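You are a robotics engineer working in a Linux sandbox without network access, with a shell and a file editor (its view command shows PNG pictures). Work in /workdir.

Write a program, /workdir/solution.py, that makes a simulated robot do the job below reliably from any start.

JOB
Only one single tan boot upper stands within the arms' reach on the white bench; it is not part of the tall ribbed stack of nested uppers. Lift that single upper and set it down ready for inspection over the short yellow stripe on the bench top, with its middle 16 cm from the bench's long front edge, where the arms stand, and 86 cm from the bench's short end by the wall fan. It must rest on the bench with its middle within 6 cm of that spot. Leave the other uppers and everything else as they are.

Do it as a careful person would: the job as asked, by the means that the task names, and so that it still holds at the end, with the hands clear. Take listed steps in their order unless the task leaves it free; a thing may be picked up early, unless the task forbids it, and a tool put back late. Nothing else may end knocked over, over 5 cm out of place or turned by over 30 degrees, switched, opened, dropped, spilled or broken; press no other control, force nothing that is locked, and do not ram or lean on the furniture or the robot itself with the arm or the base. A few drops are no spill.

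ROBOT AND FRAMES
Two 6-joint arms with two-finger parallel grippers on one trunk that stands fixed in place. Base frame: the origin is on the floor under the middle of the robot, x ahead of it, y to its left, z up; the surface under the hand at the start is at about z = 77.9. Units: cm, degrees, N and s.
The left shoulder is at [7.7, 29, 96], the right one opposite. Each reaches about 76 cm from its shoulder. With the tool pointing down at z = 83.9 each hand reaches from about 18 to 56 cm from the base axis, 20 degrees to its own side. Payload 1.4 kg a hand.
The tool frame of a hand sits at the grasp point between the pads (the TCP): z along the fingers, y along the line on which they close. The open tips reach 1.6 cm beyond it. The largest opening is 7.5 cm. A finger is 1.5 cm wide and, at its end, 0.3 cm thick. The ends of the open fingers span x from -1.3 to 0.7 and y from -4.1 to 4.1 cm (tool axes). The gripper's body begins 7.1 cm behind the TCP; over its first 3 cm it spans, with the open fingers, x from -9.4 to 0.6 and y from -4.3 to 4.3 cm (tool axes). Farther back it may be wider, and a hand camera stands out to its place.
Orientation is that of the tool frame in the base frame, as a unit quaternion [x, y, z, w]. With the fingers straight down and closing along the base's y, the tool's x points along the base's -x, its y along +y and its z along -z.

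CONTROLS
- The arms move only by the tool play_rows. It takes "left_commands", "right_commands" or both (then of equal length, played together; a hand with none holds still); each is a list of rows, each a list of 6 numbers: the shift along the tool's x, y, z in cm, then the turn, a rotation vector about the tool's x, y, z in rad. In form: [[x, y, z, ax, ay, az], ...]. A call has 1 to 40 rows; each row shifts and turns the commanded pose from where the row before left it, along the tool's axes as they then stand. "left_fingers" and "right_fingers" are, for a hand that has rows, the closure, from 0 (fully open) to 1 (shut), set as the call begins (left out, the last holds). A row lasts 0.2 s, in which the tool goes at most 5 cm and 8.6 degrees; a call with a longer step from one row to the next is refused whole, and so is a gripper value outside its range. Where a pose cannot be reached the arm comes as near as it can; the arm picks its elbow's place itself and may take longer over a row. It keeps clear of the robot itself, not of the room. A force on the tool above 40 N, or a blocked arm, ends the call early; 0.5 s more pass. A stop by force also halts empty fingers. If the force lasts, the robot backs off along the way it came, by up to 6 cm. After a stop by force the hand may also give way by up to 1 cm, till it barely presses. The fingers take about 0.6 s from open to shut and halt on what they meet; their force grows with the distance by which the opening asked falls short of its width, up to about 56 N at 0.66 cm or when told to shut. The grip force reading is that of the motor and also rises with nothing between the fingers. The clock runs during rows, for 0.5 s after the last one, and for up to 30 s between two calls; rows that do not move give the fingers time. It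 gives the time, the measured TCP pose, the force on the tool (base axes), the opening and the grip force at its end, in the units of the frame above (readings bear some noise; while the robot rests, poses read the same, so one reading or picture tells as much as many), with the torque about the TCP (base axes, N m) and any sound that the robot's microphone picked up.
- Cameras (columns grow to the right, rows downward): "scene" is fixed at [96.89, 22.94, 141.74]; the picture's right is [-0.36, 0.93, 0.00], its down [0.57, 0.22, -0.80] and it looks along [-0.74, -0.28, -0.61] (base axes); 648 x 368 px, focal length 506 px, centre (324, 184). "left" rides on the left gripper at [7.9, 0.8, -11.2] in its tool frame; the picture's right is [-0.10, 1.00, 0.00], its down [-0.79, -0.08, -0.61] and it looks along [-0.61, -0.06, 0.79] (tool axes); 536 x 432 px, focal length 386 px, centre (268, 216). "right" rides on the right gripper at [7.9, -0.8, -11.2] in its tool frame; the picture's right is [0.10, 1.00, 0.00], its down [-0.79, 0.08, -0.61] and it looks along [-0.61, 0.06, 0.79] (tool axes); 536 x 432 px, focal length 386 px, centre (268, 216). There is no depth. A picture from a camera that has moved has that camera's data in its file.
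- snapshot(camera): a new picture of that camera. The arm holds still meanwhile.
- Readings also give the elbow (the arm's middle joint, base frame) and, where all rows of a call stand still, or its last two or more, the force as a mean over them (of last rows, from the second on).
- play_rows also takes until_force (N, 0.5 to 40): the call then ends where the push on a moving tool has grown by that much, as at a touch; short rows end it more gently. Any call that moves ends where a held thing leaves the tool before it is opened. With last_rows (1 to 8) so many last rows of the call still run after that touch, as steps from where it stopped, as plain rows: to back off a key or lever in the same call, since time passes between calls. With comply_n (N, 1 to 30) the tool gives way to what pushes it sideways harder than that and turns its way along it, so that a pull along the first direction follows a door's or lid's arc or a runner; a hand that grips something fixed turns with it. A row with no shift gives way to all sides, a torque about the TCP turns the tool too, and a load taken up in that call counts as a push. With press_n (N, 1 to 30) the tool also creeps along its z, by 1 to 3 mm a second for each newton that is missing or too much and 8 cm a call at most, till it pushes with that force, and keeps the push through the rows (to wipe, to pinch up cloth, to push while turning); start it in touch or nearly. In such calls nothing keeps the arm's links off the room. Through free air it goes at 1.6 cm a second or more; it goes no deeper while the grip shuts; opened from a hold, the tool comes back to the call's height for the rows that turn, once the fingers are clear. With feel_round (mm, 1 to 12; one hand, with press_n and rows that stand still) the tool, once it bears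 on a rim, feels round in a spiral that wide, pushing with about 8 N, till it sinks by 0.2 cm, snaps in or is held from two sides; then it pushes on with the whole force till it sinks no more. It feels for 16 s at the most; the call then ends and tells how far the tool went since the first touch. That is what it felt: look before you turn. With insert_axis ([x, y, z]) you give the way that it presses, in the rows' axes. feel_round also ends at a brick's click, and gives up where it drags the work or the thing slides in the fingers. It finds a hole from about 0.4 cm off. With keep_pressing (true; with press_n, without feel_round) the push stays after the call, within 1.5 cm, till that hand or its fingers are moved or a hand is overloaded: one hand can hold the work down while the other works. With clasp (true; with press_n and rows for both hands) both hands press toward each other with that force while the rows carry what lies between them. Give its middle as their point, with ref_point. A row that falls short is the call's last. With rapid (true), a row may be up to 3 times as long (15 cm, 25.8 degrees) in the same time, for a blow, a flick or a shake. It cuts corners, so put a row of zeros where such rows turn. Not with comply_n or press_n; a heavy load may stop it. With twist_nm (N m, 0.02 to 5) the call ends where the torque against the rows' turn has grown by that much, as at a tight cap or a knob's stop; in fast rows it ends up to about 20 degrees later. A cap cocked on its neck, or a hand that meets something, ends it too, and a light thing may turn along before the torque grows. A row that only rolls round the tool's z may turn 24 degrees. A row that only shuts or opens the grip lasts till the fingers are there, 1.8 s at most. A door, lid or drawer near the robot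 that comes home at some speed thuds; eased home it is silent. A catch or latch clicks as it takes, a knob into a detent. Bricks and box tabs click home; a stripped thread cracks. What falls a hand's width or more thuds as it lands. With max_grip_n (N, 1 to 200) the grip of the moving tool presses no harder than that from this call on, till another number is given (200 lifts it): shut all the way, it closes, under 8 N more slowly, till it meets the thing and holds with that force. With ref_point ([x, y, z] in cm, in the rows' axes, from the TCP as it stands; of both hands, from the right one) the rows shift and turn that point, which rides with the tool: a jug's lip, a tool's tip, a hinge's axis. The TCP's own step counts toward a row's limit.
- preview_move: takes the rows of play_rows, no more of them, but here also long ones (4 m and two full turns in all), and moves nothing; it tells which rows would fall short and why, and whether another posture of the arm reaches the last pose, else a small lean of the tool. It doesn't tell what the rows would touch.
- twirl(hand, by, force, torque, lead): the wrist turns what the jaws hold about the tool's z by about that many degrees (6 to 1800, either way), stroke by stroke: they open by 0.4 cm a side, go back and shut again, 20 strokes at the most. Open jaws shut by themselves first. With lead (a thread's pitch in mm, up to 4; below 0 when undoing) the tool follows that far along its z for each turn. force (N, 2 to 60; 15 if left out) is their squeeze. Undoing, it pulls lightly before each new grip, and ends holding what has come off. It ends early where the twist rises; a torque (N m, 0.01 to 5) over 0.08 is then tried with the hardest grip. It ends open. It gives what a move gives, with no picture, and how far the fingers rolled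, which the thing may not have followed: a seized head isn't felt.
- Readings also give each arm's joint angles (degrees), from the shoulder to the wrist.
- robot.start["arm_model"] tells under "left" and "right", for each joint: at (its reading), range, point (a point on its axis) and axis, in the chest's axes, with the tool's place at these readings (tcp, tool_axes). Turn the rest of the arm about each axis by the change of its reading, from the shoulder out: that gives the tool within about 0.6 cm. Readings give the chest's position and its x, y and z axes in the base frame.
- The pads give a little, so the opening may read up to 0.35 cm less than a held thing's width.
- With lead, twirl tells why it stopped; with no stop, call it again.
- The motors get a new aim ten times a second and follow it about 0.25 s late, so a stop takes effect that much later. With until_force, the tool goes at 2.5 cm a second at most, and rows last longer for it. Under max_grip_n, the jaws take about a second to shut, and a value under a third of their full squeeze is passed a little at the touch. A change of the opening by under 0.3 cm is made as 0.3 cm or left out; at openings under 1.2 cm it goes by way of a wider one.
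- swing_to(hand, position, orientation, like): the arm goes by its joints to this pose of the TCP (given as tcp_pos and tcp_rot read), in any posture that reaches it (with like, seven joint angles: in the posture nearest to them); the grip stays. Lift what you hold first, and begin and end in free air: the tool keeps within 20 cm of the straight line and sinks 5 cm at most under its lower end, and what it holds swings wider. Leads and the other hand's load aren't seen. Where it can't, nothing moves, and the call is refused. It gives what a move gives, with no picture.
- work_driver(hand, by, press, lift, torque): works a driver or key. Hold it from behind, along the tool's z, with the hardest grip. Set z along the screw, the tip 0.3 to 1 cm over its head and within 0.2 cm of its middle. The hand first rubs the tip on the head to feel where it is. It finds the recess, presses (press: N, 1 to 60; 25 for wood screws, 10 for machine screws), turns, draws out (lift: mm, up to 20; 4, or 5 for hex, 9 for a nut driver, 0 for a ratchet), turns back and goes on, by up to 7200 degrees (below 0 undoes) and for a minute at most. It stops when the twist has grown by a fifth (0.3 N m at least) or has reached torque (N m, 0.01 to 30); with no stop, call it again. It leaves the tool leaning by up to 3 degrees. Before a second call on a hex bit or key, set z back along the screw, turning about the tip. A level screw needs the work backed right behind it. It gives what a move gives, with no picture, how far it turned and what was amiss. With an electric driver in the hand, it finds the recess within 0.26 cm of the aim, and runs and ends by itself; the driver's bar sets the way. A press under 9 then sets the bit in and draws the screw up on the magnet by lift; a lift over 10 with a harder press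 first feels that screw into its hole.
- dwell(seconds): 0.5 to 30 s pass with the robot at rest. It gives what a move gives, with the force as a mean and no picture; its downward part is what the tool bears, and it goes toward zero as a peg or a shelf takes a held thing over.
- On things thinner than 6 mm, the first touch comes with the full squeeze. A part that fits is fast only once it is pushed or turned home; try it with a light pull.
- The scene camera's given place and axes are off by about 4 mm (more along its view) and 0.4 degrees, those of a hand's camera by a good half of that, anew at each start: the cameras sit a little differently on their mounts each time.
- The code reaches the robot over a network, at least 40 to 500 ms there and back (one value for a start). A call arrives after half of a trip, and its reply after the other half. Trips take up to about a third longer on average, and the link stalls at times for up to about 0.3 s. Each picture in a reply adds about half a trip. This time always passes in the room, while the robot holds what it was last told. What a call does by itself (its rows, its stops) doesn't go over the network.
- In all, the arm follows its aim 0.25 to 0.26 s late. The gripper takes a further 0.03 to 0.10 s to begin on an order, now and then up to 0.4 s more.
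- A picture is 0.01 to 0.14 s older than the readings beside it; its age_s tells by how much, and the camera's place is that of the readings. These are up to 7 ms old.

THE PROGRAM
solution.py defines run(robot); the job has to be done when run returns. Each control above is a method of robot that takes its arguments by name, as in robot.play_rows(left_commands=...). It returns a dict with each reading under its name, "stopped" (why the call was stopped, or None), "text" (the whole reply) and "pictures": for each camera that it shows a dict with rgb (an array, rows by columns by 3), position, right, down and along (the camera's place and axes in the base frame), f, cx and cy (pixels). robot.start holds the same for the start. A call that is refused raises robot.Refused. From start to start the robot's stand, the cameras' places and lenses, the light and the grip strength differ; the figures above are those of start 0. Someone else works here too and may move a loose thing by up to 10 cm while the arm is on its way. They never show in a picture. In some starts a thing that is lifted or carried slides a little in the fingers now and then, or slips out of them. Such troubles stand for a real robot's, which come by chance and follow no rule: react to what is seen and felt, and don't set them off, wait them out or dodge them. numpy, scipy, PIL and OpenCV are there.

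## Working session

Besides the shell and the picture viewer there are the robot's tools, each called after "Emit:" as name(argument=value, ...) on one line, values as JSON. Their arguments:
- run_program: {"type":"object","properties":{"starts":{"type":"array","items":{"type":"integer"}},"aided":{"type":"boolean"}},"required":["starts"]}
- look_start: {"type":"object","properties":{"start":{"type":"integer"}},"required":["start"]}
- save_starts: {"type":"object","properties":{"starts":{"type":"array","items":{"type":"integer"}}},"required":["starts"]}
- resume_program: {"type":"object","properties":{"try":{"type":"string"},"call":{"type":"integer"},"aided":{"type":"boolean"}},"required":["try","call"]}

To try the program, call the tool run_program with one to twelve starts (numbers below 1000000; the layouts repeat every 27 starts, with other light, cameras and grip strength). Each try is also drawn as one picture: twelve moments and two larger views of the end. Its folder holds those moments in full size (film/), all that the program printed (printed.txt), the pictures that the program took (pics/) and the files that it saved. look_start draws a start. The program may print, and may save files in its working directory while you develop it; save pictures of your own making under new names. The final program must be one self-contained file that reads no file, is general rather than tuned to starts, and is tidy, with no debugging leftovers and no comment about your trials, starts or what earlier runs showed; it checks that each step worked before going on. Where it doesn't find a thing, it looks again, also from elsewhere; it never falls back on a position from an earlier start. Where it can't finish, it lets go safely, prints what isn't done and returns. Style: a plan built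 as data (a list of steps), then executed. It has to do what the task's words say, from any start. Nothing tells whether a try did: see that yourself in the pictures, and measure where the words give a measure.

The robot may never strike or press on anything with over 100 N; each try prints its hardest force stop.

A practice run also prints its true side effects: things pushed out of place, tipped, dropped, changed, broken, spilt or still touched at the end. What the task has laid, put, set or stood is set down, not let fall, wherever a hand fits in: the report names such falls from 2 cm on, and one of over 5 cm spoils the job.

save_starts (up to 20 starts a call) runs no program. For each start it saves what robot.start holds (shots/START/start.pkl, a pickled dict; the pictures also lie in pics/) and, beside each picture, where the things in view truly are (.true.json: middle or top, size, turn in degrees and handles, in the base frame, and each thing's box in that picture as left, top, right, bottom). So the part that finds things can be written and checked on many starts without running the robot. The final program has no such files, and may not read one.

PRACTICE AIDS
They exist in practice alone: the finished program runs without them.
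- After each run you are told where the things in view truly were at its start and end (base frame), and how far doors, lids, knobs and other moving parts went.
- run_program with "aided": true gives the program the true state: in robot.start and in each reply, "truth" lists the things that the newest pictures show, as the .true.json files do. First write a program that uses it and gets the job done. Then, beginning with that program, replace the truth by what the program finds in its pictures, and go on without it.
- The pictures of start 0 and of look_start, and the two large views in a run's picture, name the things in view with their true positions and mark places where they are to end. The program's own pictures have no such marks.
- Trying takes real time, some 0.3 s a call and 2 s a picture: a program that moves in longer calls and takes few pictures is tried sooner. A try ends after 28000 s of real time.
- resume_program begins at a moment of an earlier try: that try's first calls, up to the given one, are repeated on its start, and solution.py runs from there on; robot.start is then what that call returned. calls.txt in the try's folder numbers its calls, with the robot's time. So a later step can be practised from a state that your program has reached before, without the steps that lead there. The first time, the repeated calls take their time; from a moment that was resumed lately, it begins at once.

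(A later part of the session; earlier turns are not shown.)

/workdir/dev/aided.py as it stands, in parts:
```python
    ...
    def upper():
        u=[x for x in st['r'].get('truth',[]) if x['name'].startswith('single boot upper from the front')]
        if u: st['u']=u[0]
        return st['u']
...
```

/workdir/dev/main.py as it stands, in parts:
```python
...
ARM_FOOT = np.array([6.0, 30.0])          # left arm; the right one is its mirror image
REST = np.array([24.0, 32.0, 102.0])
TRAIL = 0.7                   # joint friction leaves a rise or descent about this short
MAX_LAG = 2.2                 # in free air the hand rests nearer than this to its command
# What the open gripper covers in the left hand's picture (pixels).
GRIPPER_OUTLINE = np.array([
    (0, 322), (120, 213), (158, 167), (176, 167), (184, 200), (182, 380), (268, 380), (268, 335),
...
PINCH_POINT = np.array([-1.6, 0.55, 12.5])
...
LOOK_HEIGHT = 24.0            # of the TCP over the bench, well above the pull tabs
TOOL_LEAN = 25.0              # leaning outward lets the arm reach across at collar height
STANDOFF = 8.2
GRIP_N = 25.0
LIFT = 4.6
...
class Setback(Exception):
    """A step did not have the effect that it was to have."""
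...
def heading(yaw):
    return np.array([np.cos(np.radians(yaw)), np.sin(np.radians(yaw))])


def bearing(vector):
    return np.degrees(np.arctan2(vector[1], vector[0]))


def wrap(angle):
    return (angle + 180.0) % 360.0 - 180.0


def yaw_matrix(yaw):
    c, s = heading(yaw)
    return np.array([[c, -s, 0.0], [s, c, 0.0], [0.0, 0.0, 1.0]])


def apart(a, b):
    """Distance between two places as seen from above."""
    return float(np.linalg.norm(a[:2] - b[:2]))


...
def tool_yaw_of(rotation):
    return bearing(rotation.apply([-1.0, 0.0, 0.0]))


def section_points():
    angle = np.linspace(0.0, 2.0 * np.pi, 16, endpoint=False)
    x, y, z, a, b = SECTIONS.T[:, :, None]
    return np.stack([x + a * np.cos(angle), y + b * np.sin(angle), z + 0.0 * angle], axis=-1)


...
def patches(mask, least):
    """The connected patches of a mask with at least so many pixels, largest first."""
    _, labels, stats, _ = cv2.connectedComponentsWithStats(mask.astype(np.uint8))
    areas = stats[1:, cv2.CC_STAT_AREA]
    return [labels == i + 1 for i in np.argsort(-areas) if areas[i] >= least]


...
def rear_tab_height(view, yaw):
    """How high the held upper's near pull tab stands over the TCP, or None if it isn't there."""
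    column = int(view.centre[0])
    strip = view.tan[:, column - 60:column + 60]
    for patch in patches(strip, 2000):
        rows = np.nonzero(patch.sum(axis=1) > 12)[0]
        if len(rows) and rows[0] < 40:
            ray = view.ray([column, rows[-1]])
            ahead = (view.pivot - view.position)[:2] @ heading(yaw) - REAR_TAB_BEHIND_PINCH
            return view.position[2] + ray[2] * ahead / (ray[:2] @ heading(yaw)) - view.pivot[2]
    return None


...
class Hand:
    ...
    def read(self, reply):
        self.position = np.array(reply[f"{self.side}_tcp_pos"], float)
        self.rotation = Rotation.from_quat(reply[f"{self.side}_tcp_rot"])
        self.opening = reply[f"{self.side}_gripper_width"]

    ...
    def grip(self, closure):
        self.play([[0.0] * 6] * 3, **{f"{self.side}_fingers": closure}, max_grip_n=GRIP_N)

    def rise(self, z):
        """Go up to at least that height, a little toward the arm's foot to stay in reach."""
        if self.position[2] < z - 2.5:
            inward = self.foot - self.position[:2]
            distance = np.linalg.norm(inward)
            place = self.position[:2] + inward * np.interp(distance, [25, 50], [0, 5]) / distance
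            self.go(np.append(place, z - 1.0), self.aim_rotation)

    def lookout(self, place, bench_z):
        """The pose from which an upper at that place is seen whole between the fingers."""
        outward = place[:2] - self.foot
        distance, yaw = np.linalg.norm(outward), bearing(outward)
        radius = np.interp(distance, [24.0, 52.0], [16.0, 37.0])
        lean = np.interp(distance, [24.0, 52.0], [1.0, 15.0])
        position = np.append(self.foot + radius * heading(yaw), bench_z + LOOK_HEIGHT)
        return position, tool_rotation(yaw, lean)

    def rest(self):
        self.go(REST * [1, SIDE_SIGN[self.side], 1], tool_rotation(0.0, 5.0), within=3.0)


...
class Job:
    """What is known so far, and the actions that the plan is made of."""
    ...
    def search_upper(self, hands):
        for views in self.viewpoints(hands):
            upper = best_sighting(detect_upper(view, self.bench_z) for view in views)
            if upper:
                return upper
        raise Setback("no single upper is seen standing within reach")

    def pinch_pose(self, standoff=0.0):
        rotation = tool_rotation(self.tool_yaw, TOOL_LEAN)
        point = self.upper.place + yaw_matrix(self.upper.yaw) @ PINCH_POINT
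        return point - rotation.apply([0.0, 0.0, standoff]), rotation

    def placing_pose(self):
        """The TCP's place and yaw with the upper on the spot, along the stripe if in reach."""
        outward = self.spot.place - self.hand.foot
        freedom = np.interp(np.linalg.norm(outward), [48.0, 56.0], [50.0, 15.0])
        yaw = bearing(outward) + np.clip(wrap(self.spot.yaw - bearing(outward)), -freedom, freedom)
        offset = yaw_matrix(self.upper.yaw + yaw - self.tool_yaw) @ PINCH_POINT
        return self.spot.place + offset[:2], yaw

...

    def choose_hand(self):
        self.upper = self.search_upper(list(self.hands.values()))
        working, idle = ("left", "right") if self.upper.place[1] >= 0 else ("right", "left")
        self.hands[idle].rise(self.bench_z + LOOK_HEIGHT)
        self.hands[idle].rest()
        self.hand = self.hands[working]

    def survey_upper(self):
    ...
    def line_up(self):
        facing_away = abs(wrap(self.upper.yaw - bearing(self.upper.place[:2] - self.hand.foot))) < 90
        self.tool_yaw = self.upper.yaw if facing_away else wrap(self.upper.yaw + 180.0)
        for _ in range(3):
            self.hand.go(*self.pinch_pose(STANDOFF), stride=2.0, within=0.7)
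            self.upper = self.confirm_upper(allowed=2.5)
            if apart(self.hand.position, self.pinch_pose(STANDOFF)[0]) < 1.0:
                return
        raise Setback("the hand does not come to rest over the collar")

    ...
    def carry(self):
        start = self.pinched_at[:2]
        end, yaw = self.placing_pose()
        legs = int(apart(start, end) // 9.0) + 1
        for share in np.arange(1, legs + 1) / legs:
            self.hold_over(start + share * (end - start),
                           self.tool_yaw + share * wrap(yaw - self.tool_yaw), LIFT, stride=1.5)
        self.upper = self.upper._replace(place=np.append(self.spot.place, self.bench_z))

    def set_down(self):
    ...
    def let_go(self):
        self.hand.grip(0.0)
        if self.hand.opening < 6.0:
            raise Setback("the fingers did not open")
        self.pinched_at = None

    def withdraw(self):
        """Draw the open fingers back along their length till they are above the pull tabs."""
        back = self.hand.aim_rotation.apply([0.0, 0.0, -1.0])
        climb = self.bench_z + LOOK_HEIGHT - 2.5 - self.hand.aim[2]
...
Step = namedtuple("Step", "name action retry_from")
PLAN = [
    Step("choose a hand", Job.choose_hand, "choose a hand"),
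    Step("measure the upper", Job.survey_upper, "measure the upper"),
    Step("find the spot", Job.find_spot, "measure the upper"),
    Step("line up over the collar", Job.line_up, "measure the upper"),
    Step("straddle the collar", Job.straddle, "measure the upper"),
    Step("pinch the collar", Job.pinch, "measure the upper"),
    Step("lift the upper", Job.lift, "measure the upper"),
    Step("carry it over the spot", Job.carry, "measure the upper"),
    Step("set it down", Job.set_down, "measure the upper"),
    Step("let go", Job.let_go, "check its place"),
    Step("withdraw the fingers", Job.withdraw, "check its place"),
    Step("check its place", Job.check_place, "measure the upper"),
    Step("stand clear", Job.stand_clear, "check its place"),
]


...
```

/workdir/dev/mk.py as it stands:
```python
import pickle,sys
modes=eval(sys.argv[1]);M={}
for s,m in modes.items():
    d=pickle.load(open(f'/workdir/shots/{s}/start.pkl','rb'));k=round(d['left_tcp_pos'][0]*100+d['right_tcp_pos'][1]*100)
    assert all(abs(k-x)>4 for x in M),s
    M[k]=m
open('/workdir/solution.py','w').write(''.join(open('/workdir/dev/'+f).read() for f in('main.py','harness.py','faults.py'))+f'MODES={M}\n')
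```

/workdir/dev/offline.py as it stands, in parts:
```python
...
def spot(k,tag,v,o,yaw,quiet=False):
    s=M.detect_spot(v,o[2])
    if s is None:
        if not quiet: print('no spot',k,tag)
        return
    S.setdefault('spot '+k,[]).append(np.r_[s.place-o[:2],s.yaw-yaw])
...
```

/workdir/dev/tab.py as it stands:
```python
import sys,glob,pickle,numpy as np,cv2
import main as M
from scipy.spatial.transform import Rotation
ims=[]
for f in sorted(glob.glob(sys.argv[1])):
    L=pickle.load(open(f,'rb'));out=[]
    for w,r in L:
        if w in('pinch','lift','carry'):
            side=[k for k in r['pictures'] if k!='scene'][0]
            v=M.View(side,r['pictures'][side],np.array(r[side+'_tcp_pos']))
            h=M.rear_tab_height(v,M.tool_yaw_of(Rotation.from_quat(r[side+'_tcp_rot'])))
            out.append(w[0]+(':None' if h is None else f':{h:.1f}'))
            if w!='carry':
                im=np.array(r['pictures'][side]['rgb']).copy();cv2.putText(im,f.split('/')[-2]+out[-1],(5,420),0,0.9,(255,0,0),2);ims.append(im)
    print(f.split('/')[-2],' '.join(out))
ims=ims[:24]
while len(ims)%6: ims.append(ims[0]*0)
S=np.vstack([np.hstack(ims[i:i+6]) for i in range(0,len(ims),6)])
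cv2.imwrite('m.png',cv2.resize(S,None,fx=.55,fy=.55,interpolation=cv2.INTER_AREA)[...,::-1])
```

View /workdir/dev/m.png

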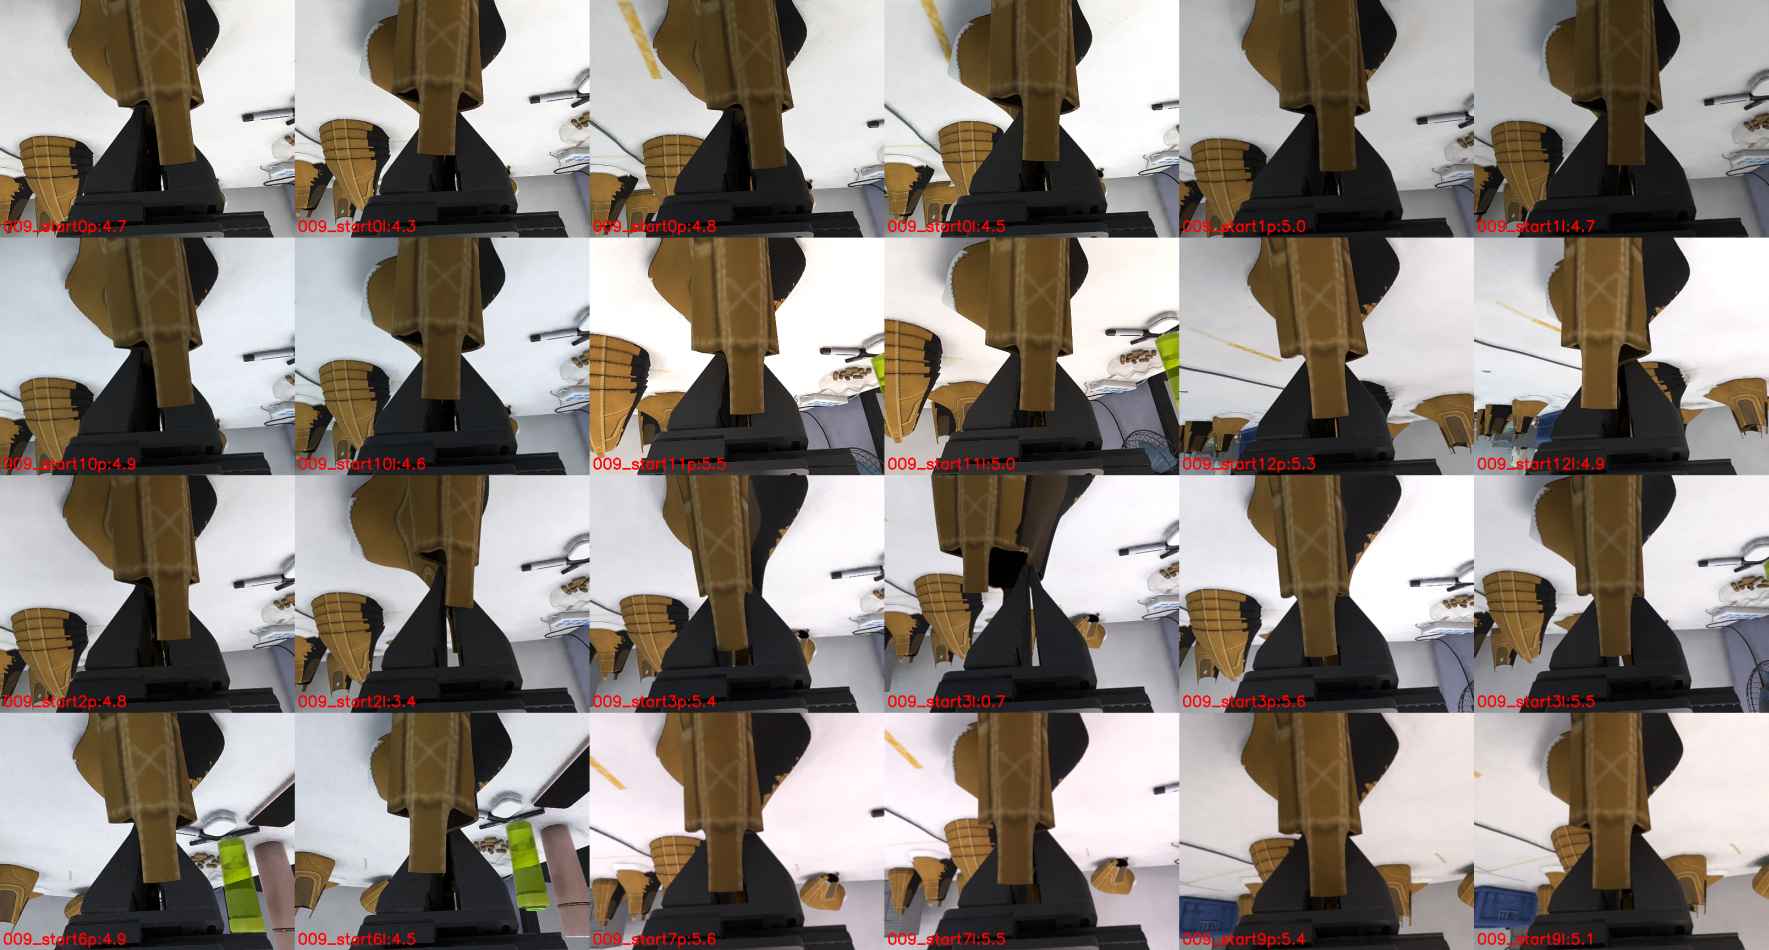

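```bash
cd /workdir/dev && cp main.py main_v1.py && python3 - <<'E'
s=open('main.py').read()
def rep(a,b):
    global s
    assert s.count(a)==1,(s.count(a),a)
    s=s.replace(a,b)

rep('''    strip = view.tan[:, column - 60:column + 60]
    for patch in patches(strip, 2000):
        rows = np.nonzero(patch.sum(axis=1) > 12)[0]
        if len(rows) and rows[0] < 40:
''','''    strip = view.tan[:, column - 70:column + 80].astype(np.uint8)
    strip = cv2.morphologyEx(strip, cv2.MORPH_CLOSE, np.ones((3, 3), np.uint8))
    wide = cv2.erode(strip, np.ones((1, 33), np.uint8), borderValue=0)
    for patch in patches(wide, 1500):
        rows = np.nonzero(patch.any(axis=1))[0]
        if rows[0] < 40:
''')

rep('''REST = np.array([24.0, 32.0, 102.0])
''','''REST = np.array([24.0, 32.0, 102.0])
WRIST_BEHIND = 13.0           # from the TCP as seen from above, with the tool leaning
MAX_STRETCH = 42.0            # from the arm's foot to its wrist, at collar height
MAX_WRIST_TURN = 55.0         # between the tool's heading and the arm's
''')

rep('''    def lookout(self, place, bench_z):
''','''    def stretch(self, place, yaw):
        return apart(place[:2] - WRIST_BEHIND * heading(yaw), self.foot)

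    def reachable_yaw(self, place, yaw, freedom):
        """Turn a heading toward the arm's own, by freedom at most, till the place is in reach."""
        outward = wrap(bearing(place[:2] - self.foot) - yaw)
        for turn in np.linspace(0.0, np.clip(outward, -freedom, freedom), 30):
            if abs(outward - turn) <= MAX_WRIST_TURN and self.stretch(place, yaw + turn) <= MAX_STRETCH:
                break
        return wrap(yaw + turn)

    def pinch_yaw(self, upper):
        """The tool's heading for a pinch across the collar, from whichever end is nearer."""
        place = pinch_place(upper)
        facing_away = abs(wrap(upper.yaw - bearing(place[:2] - self.foot))) < 90.0
        return self.reachable_yaw(place, upper.yaw + (0.0 if facing_away else 180.0), PINCH_FREEDOM)

    def strain(self, upper):
        """The share of the arm's range that a pinch of that upper takes."""
        place, yaw = pinch_place(upper), self.pinch_yaw(upper)
        return max(self.stretch(place, yaw) / MAX_STRETCH,
                   abs(wrap(bearing(place[:2] - self.foot) - yaw)) / MAX_WRIST_TURN)

    def lookout(self, place, bench_z):
''')

rep('''def section_points():
''','''def pinch_place(upper):
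    return upper.place + yaw_matrix(upper.yaw) @ PINCH_POINT


def section_points():
''')

rep('''STANDOFF = 8.2
''','''PINCH_FREEDOM = 15.0          # how far the fingers may be turned from square across the collar
STANDOFF = 8.2
''')

rep('''        point = self.upper.place + yaw_matrix(self.upper.yaw) @ PINCH_POINT
        return point - rotation.apply([0.0, 0.0, standoff]), rotation
''','''        return pinch_place(self.upper) - rotation.apply([0.0, 0.0, standoff]), rotation
''')

rep('''        outward = self.spot.place - self.hand.foot
        freedom = np.interp(np.linalg.norm(outward), [48.0, 56.0], [50.0, 15.0])
        yaw = bearing(outward) + np.clip(wrap(self.spot.yaw - bearing(outward)), -freedom, freedom)
''','''        yaw = self.hand.reachable_yaw(self.spot.place, self.spot.yaw, freedom=90.0)
''')

rep('''    def choose_hand(self):
        self.upper = self.search_upper(list(self.hands.values()))
        working, idle = ("left", "right") if self.upper.place[1] >= 0 else ("right", "left")
        self.hands[idle].rise(self.bench_z + LOOK_HEIGHT)
        self.hands[idle].rest()
        self.hand = self.hands[working]
''','''    def find_upper(self):
        self.upper = self.search_upper(list(self.hands.values()))

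    def choose_hand(self):
        self.hand, idle = sorted(self.hands.values(), key=lambda hand: hand.strain(self.upper))
        idle.rise(self.bench_z + LOOK_HEIGHT)
        idle.rest()
''')

rep('''        facing_away = abs(wrap(self.upper.yaw - bearing(self.upper.place[:2] - self.hand.foot))) < 90
        self.tool_yaw = self.upper.yaw if facing_away else wrap(self.upper.yaw + 180.0)
''','''        least = min(hand.strain(self.upper) for hand in self.hands.values())
        if self.hand.strain(self.upper) > max(least, 1.0):
            raise Setback("the collar is out of this hand's reach")
        self.tool_yaw = self.hand.pinch_yaw(self.upper)
''')

rep('''LIFT, stride=1.5)
        self.upper = self.upper._replace(place=np.append(self.spot.place, self.bench_z))
''','''LIFT, stride=1.5)
''')
rep('''        self.hand.grip(0.0)
        if self.hand.opening < 6.0:
            raise Setback("the fingers did not open")
        self.pinched_at = None
''','''        self.hand.grip(0.0)
        if self.hand.opening < 6.0:
            raise Setback("the fingers did not open")
        shift = np.append((self.hand.aim - self.pinched_at)[:2], 0.0)
        turn = tool_yaw_of(self.hand.aim_rotation) - self.tool_yaw
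        self.upper = self.upper._replace(place=self.upper.place + shift, yaw=self.upper.yaw + turn)
        self.pinched_at = None
''')
a=s.index('PLAN = [');b=s.index(']\n\n\ndef run')
s=s[:a]+'''PLAN = [
    Step("find the upper", Job.find_upper, "find the upper"),
    Step("choose a hand", Job.choose_hand, "choose a hand"),
    Step("measure the upper", Job.survey_upper, "find the upper"),
    Step("find the spot", Job.find_spot, "measure the upper"),
    Step("line up over the collar", Job.line_up, "choose a hand"),
    Step("straddle the collar", Job.straddle, "choose a hand"),
    Step("pinch the collar", Job.pinch, "choose a hand"),
    Step("lift the upper", Job.lift, "choose a hand"),
    Step("carry it over the spot", Job.carry, "choose a hand"),
    Step("set it down", Job.set_down, "check its place"),
    Step("let go", Job.let_go, "check its place"),
    Step("withdraw the fingers", Job.withdraw, "check its place"),
    Step("check its place", Job.check_place, "choose a hand"),
    Step("stand clear", Job.stand_clear, "check its place"),
'''+s[b:]
open('main.py','w').write(s)
E
python3 tab.py '../runs/00[6-9]*/log.pkl'
```

```text
Traceback (most recent call last):
  File "/workdir/dev/tab.py", line 9, in <module>
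    side=[k for k in r['pictures'] if k!='scene'][0]
         ~~~~~~~~~~~~~~~~~~~~~~~~~~~~~~~~~~~~~~~~^^^
IndexError: list index out of range
```

```bash
cd /workdir/dev && sed -i "s/if w in('pinch','lift','carry'):/if w in('pinch','lift','carry') and list(r['pictures'])!=['scene']:/" tab.py && python3 tab.py '../runs/00[6-9]*/log.pkl'
```

```text
Traceback (most recent call last):
  File "/workdir/dev/tab.py", line 9, in <module>
    side=[k for k in r['pictures'] if k!='scene'][0]
         ~~~~~~~~~~~~~~~~~~~~~~~~~~~~~~~~~~~~~~~~^^^
IndexError: list index out of range
```

```bash
cd /workdir/dev && sed -i "s/and list(r\['pictures'\])!=\['scene'\]:/and set(r['pictures'])-{'scene'}:/" tab.py && python3 tab.py '../runs/00[7-9]*/log.pkl'
```

```text
007_start12 p:5.1 l:4.7 c:4.6 c:4.5 c:4.5
007_start16 p:5.2 l:4.8 c:4.7 c:4.7 c:4.7
007_start22 p:5.0 l:4.5 c:4.4 c:4.4 c:4.4
007_start38 p:5.2 l:5.0 c:4.9 c:4.9 c:4.9
007_start4 p:5.2 l:4.7 c:4.5 c:4.5 c:4.5
007_start5 p:5.0 l:4.5 c:4.4 c:4.4 c:4.4
008_start16 p:4.9 l:4.5 c:4.5 c:4.4 c:4.4
008_start38 p:4.9 l:4.7 c:4.6 c:4.5 c:4.6
008_start4 p:4.9 l:4.4 c:4.3 c:4.3 c:4.3
008_start5 p:4.6 l:4.2 c:4.1 c:4.1 c:4.1
009_start0 p:4.7 l:4.3 c:4.1 p:4.8 l:4.5 c:4.3
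009_start1 p:5.0 l:4.6 c:4.5 c:4.5
009_start10 p:4.9 l:4.6 c:4.4 c:4.4 c:4.4
009_start11 p:5.1 l:5.0 c:4.8 c:4.8
009_start12 p:5.3 l:4.8 c:4.8 c:4.8 c:4.8 c:4.7
009_start2 p:4.7 l:3.3 c:3.2 c:3.3 c:3.3
009_start3 p:5.2 l:0.7 p:5.3 l:5.1 c:5.1 c:5.1 c:5.1
009_start6 p:4.9 l:4.4 c:4.4 c:4.4 c:4.3 c:4.4
009_start7 p:5.3 l:4.9 c:4.8 c:4.7 c:4.8
009_start9 p:5.4 l:5.1 c:5.0 c:5.0 c:4.9
```

```bash
cd /workdir && python3 dev/mk.py "{1:('slip','carry',3),16:('slip','carry',3),9:('slip','carry',3),13:('slip','carry',3),2:('slide','lift',1,1.3),14:('slip','lift',1),15:('move','line_up',1,(9,3),20),17:('move','straddle',1,(-2,-9),-25),18:('move','survey_upper',1,(-7,7),0),19:('slip','carry',2)}"
```

```text
(no output)
```

Emit:
run_program(starts=[1,16,9,13,2,14,15,17,18,19], aided=true)

```text
start 1: the program ran to its end; ended at 66 s after 49 calls; force stops 0; side effects: none; picture: runs/010_start1/film.png
truly, at the start (base frame, cm): single boot upper from the front edge middle [37.5, 17.5, 85.3]; front bench area top [39.2, -11.2, 78.7], turned -89.0 degrees; leather offcut middle [38.5, -42.9, 78.7], turned -99.0 degrees; tie cord middle [60.3, -20.0, 78.0]
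truly, at the end (base frame, cm): single boot upper from the front edge middle [40.2, -2.0, 85.3]; front bench area top [39.2, -11.2, 78.7], turned -89.0 degrees; leather offcut middle [33.3, -44.9, 78.7], turned -99.0 degrees; leather offcut middle [38.5, -42.9, 78.7], turned -99.0 degrees
truly, parts that move: earbud case lid turns from 0 (shut) to 105 (open) degrees: -0 at the start, -0 to -0 on the way, -0 at the end
MODE ('slip', 'carry', 3)
Could not carry it over the spot: the fingers are empty.
Done: the upper stands 0.7 cm from the spot.
TRUE miss [1.1 3.2 6.6]

start 16: the program ran to its end; ended at 68 s after 53 calls; force stops 0; side effects: none; picture: runs/010_start16/film.png
truly, at the start (base frame, cm): single boot upper from the front edge middle [42.3, 15.1, 85.5]; front bench area top [41.8, -13.6, 78.8], turned -93.0 degrees; leather offcut middle [38.6, -45.1, 78.9], turned -103.0 degrees; leather offcut middle [33.3, -46.7, 78.9], turned -103.0 degrees; tie cord middle [62.2, -24.0, 78.2]
truly, at the end (base frame, cm): single boot upper from the front edge middle [39.6, -5.8, 85.5]; front bench area top [41.8, -13.6, 78.8], turned -93.0 degrees; leather offcut middle [33.3, -46.7, 78.9], turned -103.0 degrees; leather offcut middle [38.6, -45.1, 78.9], turned -103.0 degrees
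truly, parts that move: earbud case lid turns from 0 (shut) to 105 (open) degrees: -0 at the start, -0 to -0 on the way, -0 at the end
MODE ('slip', 'carry', 3)
Could not carry it over the spot: the upper has slid in the fingers.
Done: the upper stands 0.7 cm from the spot.
TRUE miss [-2.5  1.8  6.7]

start 9: the program ran to its end; ended at 180 s after 159 calls; force stops 0; side effects: upper front is still touched; picture: runs/010_start9/film.png
truly, at the start (base frame, cm): single boot upper from the front edge middle [44.7, 20.6, 84.9]; front bench area top [43.1, -8.1, 78.3], turned -95.0 degrees; leather offcut middle [38.7, -39.5, 78.3], turned -105.0 degrees; tie cord middle [63.0, -19.3, 77.6]
truly, at the end (base frame, cm): single boot upper from the front edge middle [25.1, 17.1, 78.8]; front bench area top [43.1, -8.1, 78.3], turned -95.0 degrees; leather offcut middle [33.4, -40.9, 78.3], turned -105.0 degrees; leather offcut middle [38.7, -39.5, 78.3], turned -105.0 degrees
truly, parts that move: earbud case lid turns from 0 (shut) to 105 (open) degrees: -0 at the start, -0 to -0 on the way, -0 at the end
MODE ('slip', 'carry', 3)
Could not carry it over the spot: the collar is not seen in the fingers.
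Could not measure the upper: the hand camera gets no clear view of the standing upper.
Could not measure the upper: the hand camera gets no clear view of the standing upper.
Could not line up over the collar: the upper is not where it was seen.
Could not measure the upper: the hand camera gets no clear view of the standing upper.
Could not measure the upper: the hand camera gets no clear view of the standing upper.
Could not measure the upper: the hand camera gets no clear view of the standing upper.
Could not measure the upper: the hand camera gets no clear view of the standing upper.
Giving up. Not done: measure the upper, find the spot, line up over the collar, straddle the collar, pinch the collar, lift the upper, carry it over the spot, set it down, let go, withdraw the fingers, check its place, stand clear.
TRUE miss [-18.5  19.2   0.5]

start 13: the program ran to its end; ended at 87 s after 49 calls; force stops 0; side effects: none; picture: runs/010_start13/film.png
truly, at the start (base frame, cm): single boot upper from the front edge middle [41.6, 15.6, 85.6]; front bench area top [40.3, -13.0, 78.9], turned -95.0 degrees; leather offcut middle [36.2, -44.5, 79.0], turned -105.0 degrees; leather offcut middle [30.9, -45.9, 79.0], turned -105.0 degrees; tie cord middle [60.3, -24.1, 78.3]
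truly, at the end (base frame, cm): single boot upper from the front edge middle [41.1, -6.5, 85.6]; front bench area top [40.3, -13.0, 78.9], turned -95.0 degrees; leather offcut middle [30.9, -45.9, 79.0], turned -105.0 degrees; leather offcut middle [36.2, -44.5, 79.0], turned -105.0 degrees; mobile phone middle [52.8, 48.0, 79.4], turned -79.0 degrees; tie cord middle [60.3, -24.1, 78.3]
truly, parts that move: earbud case lid turns from 0 (shut) to 105 (open) degrees: -0 at the start, -0 to -0 on the way, -0 at the end
MODE ('slip', 'carry', 3)
Could not carry it over the spot: the fingers are empty.
Done: the upper stands 1.0 cm from the spot.
TRUE miss [0.3 0.5 6.7]

start 2: the program ran to its end; ended at 64 s after 34 calls; force stops 0; side effects: none; picture: runs/010_start2/film.png
truly, at the start (base frame, cm): single boot upper from the front edge middle [37.9, 23.1, 83.9]; front bench area top [39.1, -5.6, 77.2], turned -90.0 degrees; leather offcut middle [32.7, -39.2, 77.3], turned -100.0 degrees; tie cord middle [60.1, -14.8, 76.5]
truly, at the end (base frame, cm): single boot upper from the front edge middle [40.4, 0.7, 83.9]; front bench area top [39.1, -5.6, 77.2], turned -90.0 degrees; leather offcut middle [32.7, -39.2, 77.3], turned -100.0 degrees; leather offcut middle [37.9, -37.3, 77.3], turned -100.0 degrees; mobile phone middle [46.0, 56.3, 77.7], turned -74.0 degrees; earbud case lid middle [56.5, 50.3, 79.0], turned to -0.0 degrees (shut 0.0, open 105.0); earbud case middle [56.5, 50.3, 77.9], turned -90.0 degrees
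truly, parts that move: earbud case lid turns from 0 (shut) to 105 (open) degrees: -0 at the start, -0 to -0 on the way, -0 at the end
MODE ('slide', 'lift', 1, 1.3)
Done: the upper stands 1.7 cm from the spot.
TRUE miss [1.3 0.3 6.7]

start 14: the program ran to its end; ended at 65 s after 47 calls; force stops 0; side effects: none; picture: runs/010_start14/film.png
truly, at the start (base frame, cm): single boot upper from the front edge middle [40.4, 22.5, 85.4]; front bench area top [42.0, -6.2, 78.7], turned -89.0 degrees; leather offcut middle [36.0, -39.9, 78.8], turned -99.0 degrees; leather offcut middle [41.2, -37.9, 78.8], turned -99.0 degrees; tie cord middle [63.1, -15.1, 78.1]
truly, at the end (base frame, cm): single boot upper from the front edge middle [40.1, 1.0, 85.4]; front bench area top [42.0, -6.2, 78.7], turned -89.0 degrees; leather offcut middle [36.0, -39.9, 78.8], turned -99.0 degrees; leather offcut middle [41.2, -37.9, 78.8], turned -99.0 degrees; mobile phone middle [48.1, 55.9, 79.2], turned -73.0 degrees; earbud case lid middle [58.7, 50.0, 80.5], turned to -0.0 degrees (shut 0.0, open 105.0)
truly, parts that move: earbud case lid turns from 0 (shut) to 105 (open) degrees: -0 at the start, -0 to -0 on the way, -0 at the end
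MODE ('slip', 'lift', 1)
Could not lift the upper: the fingers are empty.
Done: the upper stands 1.1 cm from the spot.
TRUE miss [-1.8  1.2  6.7]

start 15: the program ran to its end; ended at 90 s after 57 calls; force stops 0; side effects: none; picture: runs/010_start15/film.png
truly, at the start (base frame, cm): single boot upper from the front edge middle [41.3, 29.5, 85.6]; front bench area top [45.9, 1.2, 79.0], turned -83.0 degrees; leather offcut middle [43.4, -32.9, 79.0], turned -93.0 degrees; leather offcut middle [48.3, -30.4, 79.0], turned -93.0 degrees
truly, at the end (base frame, cm): single boot upper from the front edge middle [46.2, 7.4, 85.6]; front bench area top [45.9, 1.2, 79.0], turned -83.0 degrees; leather offcut middle [43.4, -32.9, 79.0], turned -93.0 degrees; leather offcut middle [48.3, -30.4, 79.0], turned -93.0 degrees; mobile phone middle [45.5, 63.5, 79.4], turned -67.0 degrees
truly, parts that move: earbud case lid turns from 0 (shut) to 105 (open) degrees: -0 at the start, -0 to -0 on the way, -0 at the end
MODE ('move', 'line_up', 1, (9, 3), 20)
Could not line up over the collar: the upper is not where it was seen.
Done: the upper stands 0.7 cm from the spot.
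TRUE miss [1.  0.2 6.6]

start 17: the program ran to its end; ended at 75 s after 60 calls; force stops 0; side effects: none; picture: runs/010_start17/film.png
truly, at the start (base frame, cm): single boot upper from the front edge middle [41.3, 19.5, 84.9]; front bench area top [40.1, -9.1, 78.3], turned -95.0 degrees; leather offcut middle [36.2, -40.7, 78.4], turned -105.0 degrees; leather offcut middle [30.9, -42.1, 78.4], turned -105.0 degrees; tie cord middle [60.2, -20.0, 77.6]
truly, at the end (base frame, cm): single boot upper from the front edge middle [41.5, -1.7, 84.9]; front bench area top [40.1, -9.1, 78.3], turned -95.0 degrees; leather offcut middle [30.9, -42.1, 78.4], turned -105.0 degrees; leather offcut middle [36.2, -40.7, 78.4], turned -105.0 degrees; tie cord middle [60.2, -20.0, 77.6]
truly, parts that move: earbud case lid turns from 0 (shut) to 105 (open) degrees: -0 at the start, -0 to -0 on the way, -0 at the end
MODE ('move', 'straddle', 1, (-2, -9), -25)
Could not straddle the collar: the upper is not where it was seen.
Done: the upper stands 0.6 cm from the spot.
TRUE miss [0.9 1.4 6.6]

start 18: the program ran to its end; ended at 71 s after 57 calls; force stops 0; side effects: none; picture: runs/010_start18/film.png
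truly, at the start (base frame, cm): single boot upper from the front edge middle [37.4, 19.2, 85.4]; front bench area top [39.5, -9.5, 78.8], turned -88.0 degrees; leather offcut middle [39.1, -41.2, 78.8], turned -98.0 degrees; tie cord middle [60.7, -18.1, 78.1]
truly, at the end (base frame, cm): single boot upper from the front edge middle [36.9, -3.7, 85.4]; front bench area top [39.5, -9.5, 78.8], turned -88.0 degrees; leather offcut middle [34.0, -43.3, 78.8], turned -98.0 degrees; leather offcut middle [39.1, -41.2, 78.8], turned -98.0 degrees; mobile phone middle [44.7, 52.7, 79.2], turned -72.0 degrees; earbud case lid middle [55.3, 46.9, 80.5], turned to -0.0 degrees (shut 0.0, open 105.0); earbud case middle [55.3, 46.9, 79.4], turned -88.0 degrees; thick marker middle [60.6, 43.9, 79.5], turned 9.0 degrees; bottle cap middle [61.5, 56.2, 95.9], turned -88.0 degrees; thin marker cap middle [55.9, 54.5, 79.4], turned -121.0 degrees
truly, parts that move: earbud case lid turns from 0 (shut) to 105 (open) degrees: -0 at the start, -0 to -0 on the way, -0 at the end
MODE ('move', 'survey_upper', 1, (-7, 7), 0)
Done: the upper stands 0.3 cm from the spot.
TRUE miss [-2.4 -0.2  6.6]

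start 19: the program ran to its end; ended at 72 s after 49 calls; force stops 0; side effects: none; picture: runs/010_start19/film.png
truly, at the start (base frame, cm): single boot upper from the front edge middle [40.9, 23.2, 83.8]; front bench area top [43.8, -5.3, 77.2], turned -86.0 degrees; leather offcut middle [39.4, -39.2, 77.3], turned -96.0 degrees; leather offcut middle [44.5, -37.0, 77.3], turned -96.0 degrees; tie cord middle [65.3, -13.2, 76.5]
truly, at the end (base frame, cm): single boot upper from the front edge middle [43.9, 2.2, 83.8]; front bench area top [43.8, -5.3, 77.2], turned -86.0 degrees; leather offcut middle [39.4, -39.2, 77.3], turned -96.0 degrees; leather offcut middle [44.5, -37.0, 77.3], turned -96.0 degrees
truly, parts that move: earbud case lid turns from 0 (shut) to 105 (open) degrees: -0 at the start, -0 to -0 on the way, -0 at the end
MODE ('slip', 'carry', 2)
Could not carry it over the spot: the collar is not seen in the fingers.
Done: the upper stands 0.8 cm from the spot.
TRUE miss [0.5 1.5 6.6]
```

View /workdir/runs/010_start9/film.png

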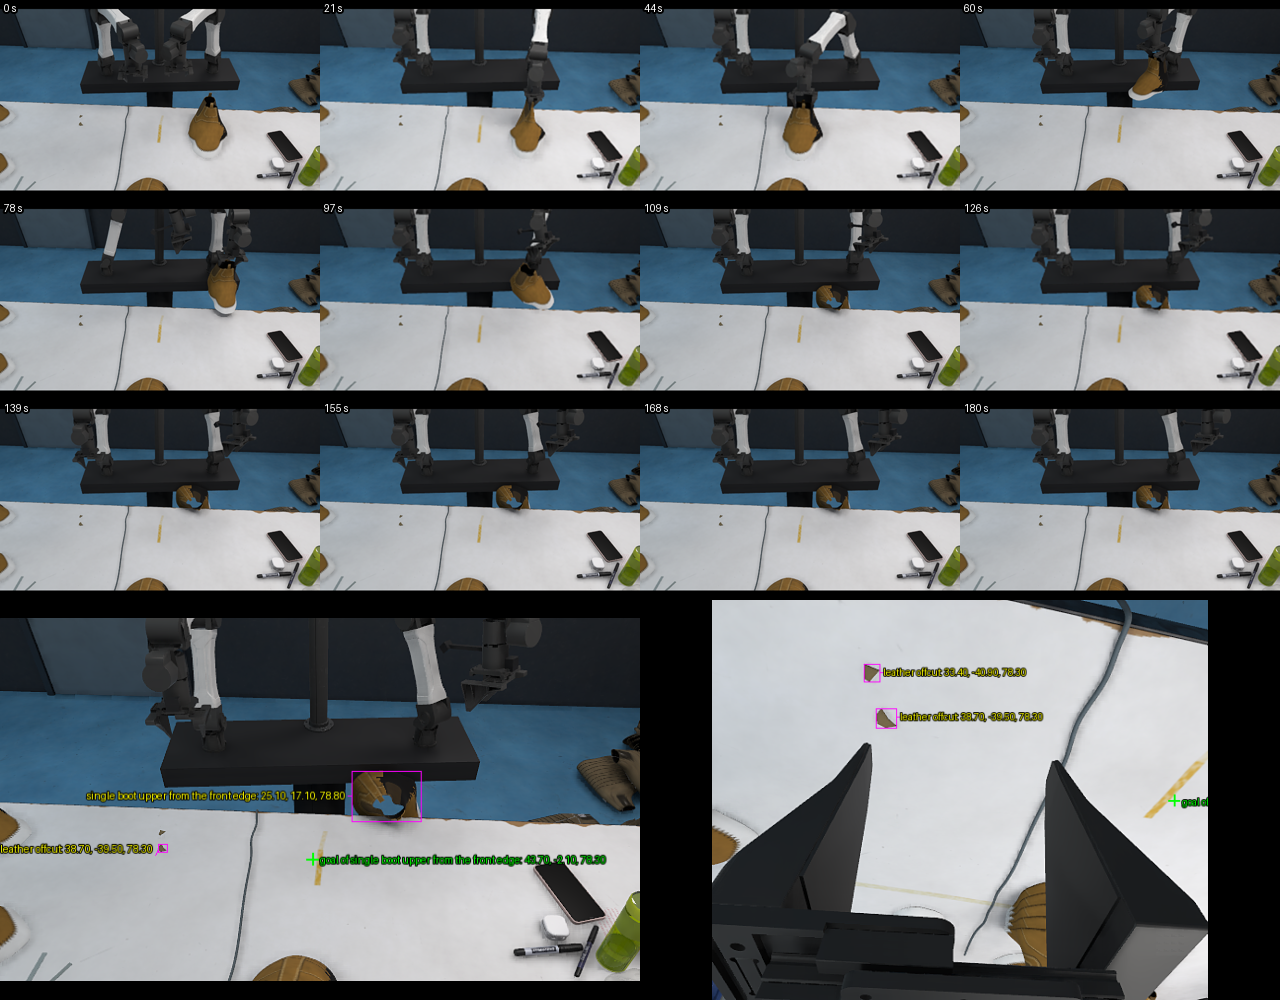

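```bash
cd /workdir && cut -c1-200 runs/010_start9/notes.txt | head -50
```

```text
choose_hand right 4.1 [29.92, -14.02, 100.37] 7.49 0.0 None mid [ 1.1 22.7  6.6] low [0.1 0.1 0.1 0.1] []
choose_hand right 6.4 [24.22, -31.92, 102.08] 7.49 0.0 None mid [ 1.1 22.7  6.6] low [0.1 0.1 0.1 0.1] []
survey_upper left 7.6 [25.59, 8.2, 100.4] 7.49 0.1 None mid [ 1.1 22.7  6.6] low [0.1 0.1 0.1 0.1] []
survey_upper left 9.7 [32.81, 23.92, 101.76] 7.49 0.1 None mid [ 1.1 22.7  6.6] low [0.1 0.1 0.1 0.1] []
line_up left 13.4 [39.55, 21.88, 98.32] 7.49 0.2 None mid [ 1.1 22.7  6.6] low [0.1 0.1 0.1 0.1] []
straddle left 16.0 [43.1, 21.07, 91.44] 7.49 0.0 None mid [ 1.1 22.7  6.6] low [0.1 0.1 0.1 0.1] []
pinch left 21.5 [43.39, 21.16, 91.24] 0.54 24.0 None mid [ 1.5 22.7  6.9] low [0.1 1.1 0.4 0.2] []
lift left 23.8 [42.59, 21.34, 94.93] 0.48 20.9 None mid [ 0.5 22.7 10.1] low [2.4 4.5 3.6 3.3] []
carry left 25.9 [42.46, 14.42, 95.54] 0.45 23.4 None mid [ 0.5 15.7 10.8] low [3.3 5.3 4.  4.2] []
carry left 28.0 [42.26, 7.62, 95.62] 0.45 23.6 None mid [ 0.3  9.  10.8] low [3.2 5.2 4.  4.1] []
back_off left 37.8 [43.13, -0.17, 92.43] 0.16 27.3 None mid [-0.   2.1  6. ] low [0.1 0.1 0.1 0.1] []
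back_off left 43.9 [43.14, 0.01, 92.31] 6.69 0.0 None mid [1.5 1.6 6.5] low [0.1 0.1 0.1 0.1] []
back_off left 46.0 [37.72, 1.14, 98.53] 6.88 0.0 None mid [-3.8  2.9 12.3] low [6.5 6.3 6.5 6. ] []
choose_hand right 46.9 [24.11, -31.9, 102.1] 7.49 0.1 None mid [-3.8  2.9 12.3] low [6.5 6.3 6.5 6. ] []
survey_upper left 48.1 [35.2, 3.53, 100.78] 6.88 0.1 None mid [-6.3  5.1 14.7] low [9.1 8.5 8.8 8.7] []
survey_upper left 50.4 [32.79, 8.56, 101.56] 7.04 0.1 None mid [-10.7   9.7  15.1] low [ 6.2 10.8 11.6  5.9] []
survey_upper left 52.7 [26.88, 12.62, 101.98] 7.04 0.1 None mid [-17.   14.2  15.5] low [ 5.6 11.9 12.8  5.3] []
survey_upper left 55.3 [22.14, 15.83, 102.12] 7.04 0.1 None mid [-22.1  17.6  15.6] low [ 5.  11.7 13.5  4.8] []
survey_upper left 57.4 [17.5, 18.24, 102.25] 7.3 0.1 None mid [-25.4  19.2  15.2] low [ 7.   9.9 10.6  7.3] []
choose_hand left 63.8 [23.54, 31.83, 101.69] 7.36 0.1 None mid [-20.5  33.8  14.4] low [ 3.   3.1 10.1 11.9] []
survey_upper right 67.8 [12.19, 0.62, 102.26] 7.49 0.0 None mid [-20.5  33.8  14.3] low [ 3.   3.2 10.1 11.9] []
survey_upper right 72.4 [9.82, -5.34, 102.23] 7.49 0.0 None mid [-20.5  33.8  14.4] low [ 3.   3.2 10.1 11.9] []
survey_upper right 76.5 [10.45, 6.66, 102.44] 7.49 0.1 None mid [-20.5  33.8  14.4] low [ 3.   3.2 10.1 11.9] []
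survey_upper right 81.2 [8.28, -1.48, 102.11] 7.49 0.0 None mid [-20.5  33.8  14.4] low [ 3.   3.2 10.1 11.9] []
choose_hand right 91.7 [23.61, -31.88, 101.86] 7.49 0.1 None mid [-20.5  33.8  14.4] low [ 3.   3.2 10.1 11.9] []
survey_upper left 92.8 [22.0, 30.93, 102.0] 7.36 0.1 None mid [-22.1  32.8  14.6] low [ 3.3  3.2 10.4 12.2] []
line_up left 96.8 [21.25, 27.41, 104.4] 7.46 0.1 None mid [-22.2  26.7  11.7] low [0.1 4.4 9.1 7.5] []
back_off left 98.1 [21.03, 27.25, 104.89] 7.46 0.0 None mid [-18.5  19.2   0.5] low [  8.7 -12.6   1.7   1.5] ['row 1 (row 1: joint 4 at its end (1 is at the shoulder); short by 0.3 cm and 0.0 degrees
choose_hand right 99.2 [23.69, -31.95, 104.44] 7.49 0.1 None mid [-18.5  19.2   0.5] low [  8.6 -12.2   1.9   2.8] ['row 2 (row 2: joint 4 at its end (1 is at the shoulder); short by 1.4 cm and 0.0 de
choose_hand right 100.2 [24.16, -31.98, 102.13] 7.49 0.0 None mid [-18.5  19.2   0.5] low [  8.5 -13.5   2.    2.7] []
survey_upper left 101.2 [21.12, 27.29, 105.03] 7.46 0.0 None mid [-18.5  19.2   0.5] low [  8.5 -13.3   2.1   2.5] ['row 1 (row 1: joint 4 at its end (1 is at the shoulder); short by 1.2 cm and 0.0 de
survey_upper left 102.5 [21.35, 28.23, 105.83] 7.46 0.1 None mid [-18.5  19.2   0.5] low [  8.5 -13.3   2.1   2.5] ['row 3 (row 3: joint 4 at its end (1 is at the shoulder); short by 0.3 cm and 2.0 de
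survey_upper left 107.1 [21.03, 30.46, 105.9] 7.46 0.0 None mid [-18.5  19.2   0.5] low [  8.5 -13.3   2.1   2.5] ['row 2 (row 2: joint 4 at its end (1 is at the shoulder); short by 2.2 cm and 3.0 deg
survey_upper left 111.6 [20.76, 31.46, 105.97] 7.46 0.2 None mid [-18.5  19.2   0.5] low [  8.5 -13.3   2.1   2.5] ['row 1 (row 1: joint 4 at its end (1 is at the shoulder); short by 1.1 cm and 2.0 de
survey_upper left 115.4 [20.62, 31.97, 106.0] 7.46 0.1 None mid [-18.5  19.2   0.5] low [  8.5 -13.3   2.1   2.5] ['row 1 (row 1: joint 4 at its end (1 is at the shoulder); short by 1.6 cm and 3.0 deg
back_off left 119.2 [20.62, 32.01, 106.0] 7.46 0.1 None mid [-18.5  19.2   0.5] low [  8.5 -13.3   2.1   2.5] []
choose_hand right 123.2 [24.19, -32.02, 104.58] 7.49 0.1 None mid [-18.5  19.2   0.5] low [  8.5 -13.3   2.1   2.5] ['row 2 (row 2: joint 4 at its end (1 is at the shoulder); short by 1.0 cm and 0.0 d
choose_hand right 124.4 [24.18, -31.96, 102.33] 7.49 0.1 None mid [-18.5  19.2   0.5] low [  8.5 -13.3   2.1   2.5] []
survey_upper left 125.3 [20.62, 32.01, 106.0] 7.46 0.0 None mid [-18.5  19.2   0.5] low [  8.5 -13.3   2.1   2.5] ['row 1 (row 1: joint 4 at its end (1 is at the shoulder); short by 1.5 cm and 0.0 deg
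survey_upper left 126.3 [20.48, 32.51, 106.01] 7.46 0.0 None mid [-18.5  19.2   0.5] low [  8.5 -13.3   2.1   2.5] ['row 1 (row 1: joint 4 at its end (1 is at the shoulder); short by 2.0 cm and 4.0 de
survey_upper left 130.4 [20.3, 33.08, 105.99] 7.46 0.2 None mid [-18.5  19.2   0.5] low [  8.5 -13.3   2.1   2.5] ['row 1 (row 1: joint 4 at its end (1 is at the shoulder); short by 1.9 cm and 3.0 deg
survey_upper left 134.3 [20.14, 33.5, 105.99] 7.46 0.2 None mid [-18.5  19.2   0.5] low [  8.5 -13.3   2.1   2.5] ['row 1 (row 1: joint 4 at its end (1 is at the shoulder); short by 2.0 cm and 4.0 deg
survey_upper left 138.2 [19.99, 34.07, 105.93] 7.46 0.0 None mid [-18.5  19.2   0.5] low [  8.5 -13.3   2.1   2.5] ['row 1 (row 1: joint 4 at its end (1 is at the shoulder); short by 1.8 cm and 3.0 de
back_off left 141.4 [19.99, 34.07, 105.93] 7.46 0.0 None mid [-18.5  19.2   0.5] low [  8.5 -13.3   2.1   2.5] []
choose_hand right 145.1 [24.17, -31.95, 104.55] 7.49 0.1 None mid [-18.5  19.2   0.5] low [  8.5 -13.3   2.1   2.5] ['row 2 (row 2: joint 4 at its end (1 is at the shoulder); short by 1.3 cm and 0.0 d
choose_hand right 146.3 [24.08, -31.95, 102.17] 7.49 0.1 None mid [-18.5  19.2   0.5] low [  8.5 -13.3   2.1   2.5] []
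survey_upper left 147.2 [19.99, 34.07, 105.93] 7.46 0.0 None mid [-18.5  19.2   0.5] low [  8.5 -13.3   2.1   2.5] ['row 1 (row 1: joint 4 at its end (1 is at the shoulder); short by 1.7 cm and 0.0 de
survey_upper left 148.1 [19.78, 34.6, 105.95] 7.46 0.0 None mid [-18.5  19.2   0.5] low [  8.5 -13.3   2.1   2.5] ['row 1 (row 1: joint 4 at its end (1 is at the shoulder); short by 1.7 cm and 3.0 deg
survey_upper left 151.3 [19.69, 35.02, 105.96] 7.46 0.1 None mid [-18.5  19.2   0.5] low [  8.5 -13.3   2.1   2.5] ['row 1 (row 1: joint 4 at its end (1 is at the shoulder); short by 1.8 cm and 4.0 de
survey_upper left 154.3 [19.62, 35.58, 105.89] 7.46 0.1 None mid [-18.5  19.2   0.5] low [  8.5 -13.3   2.1   2.5] ['row 1 (row 1: joint 4 at its end (1 is at the shoulder); short by 1.7 cm and 3.0 de
```

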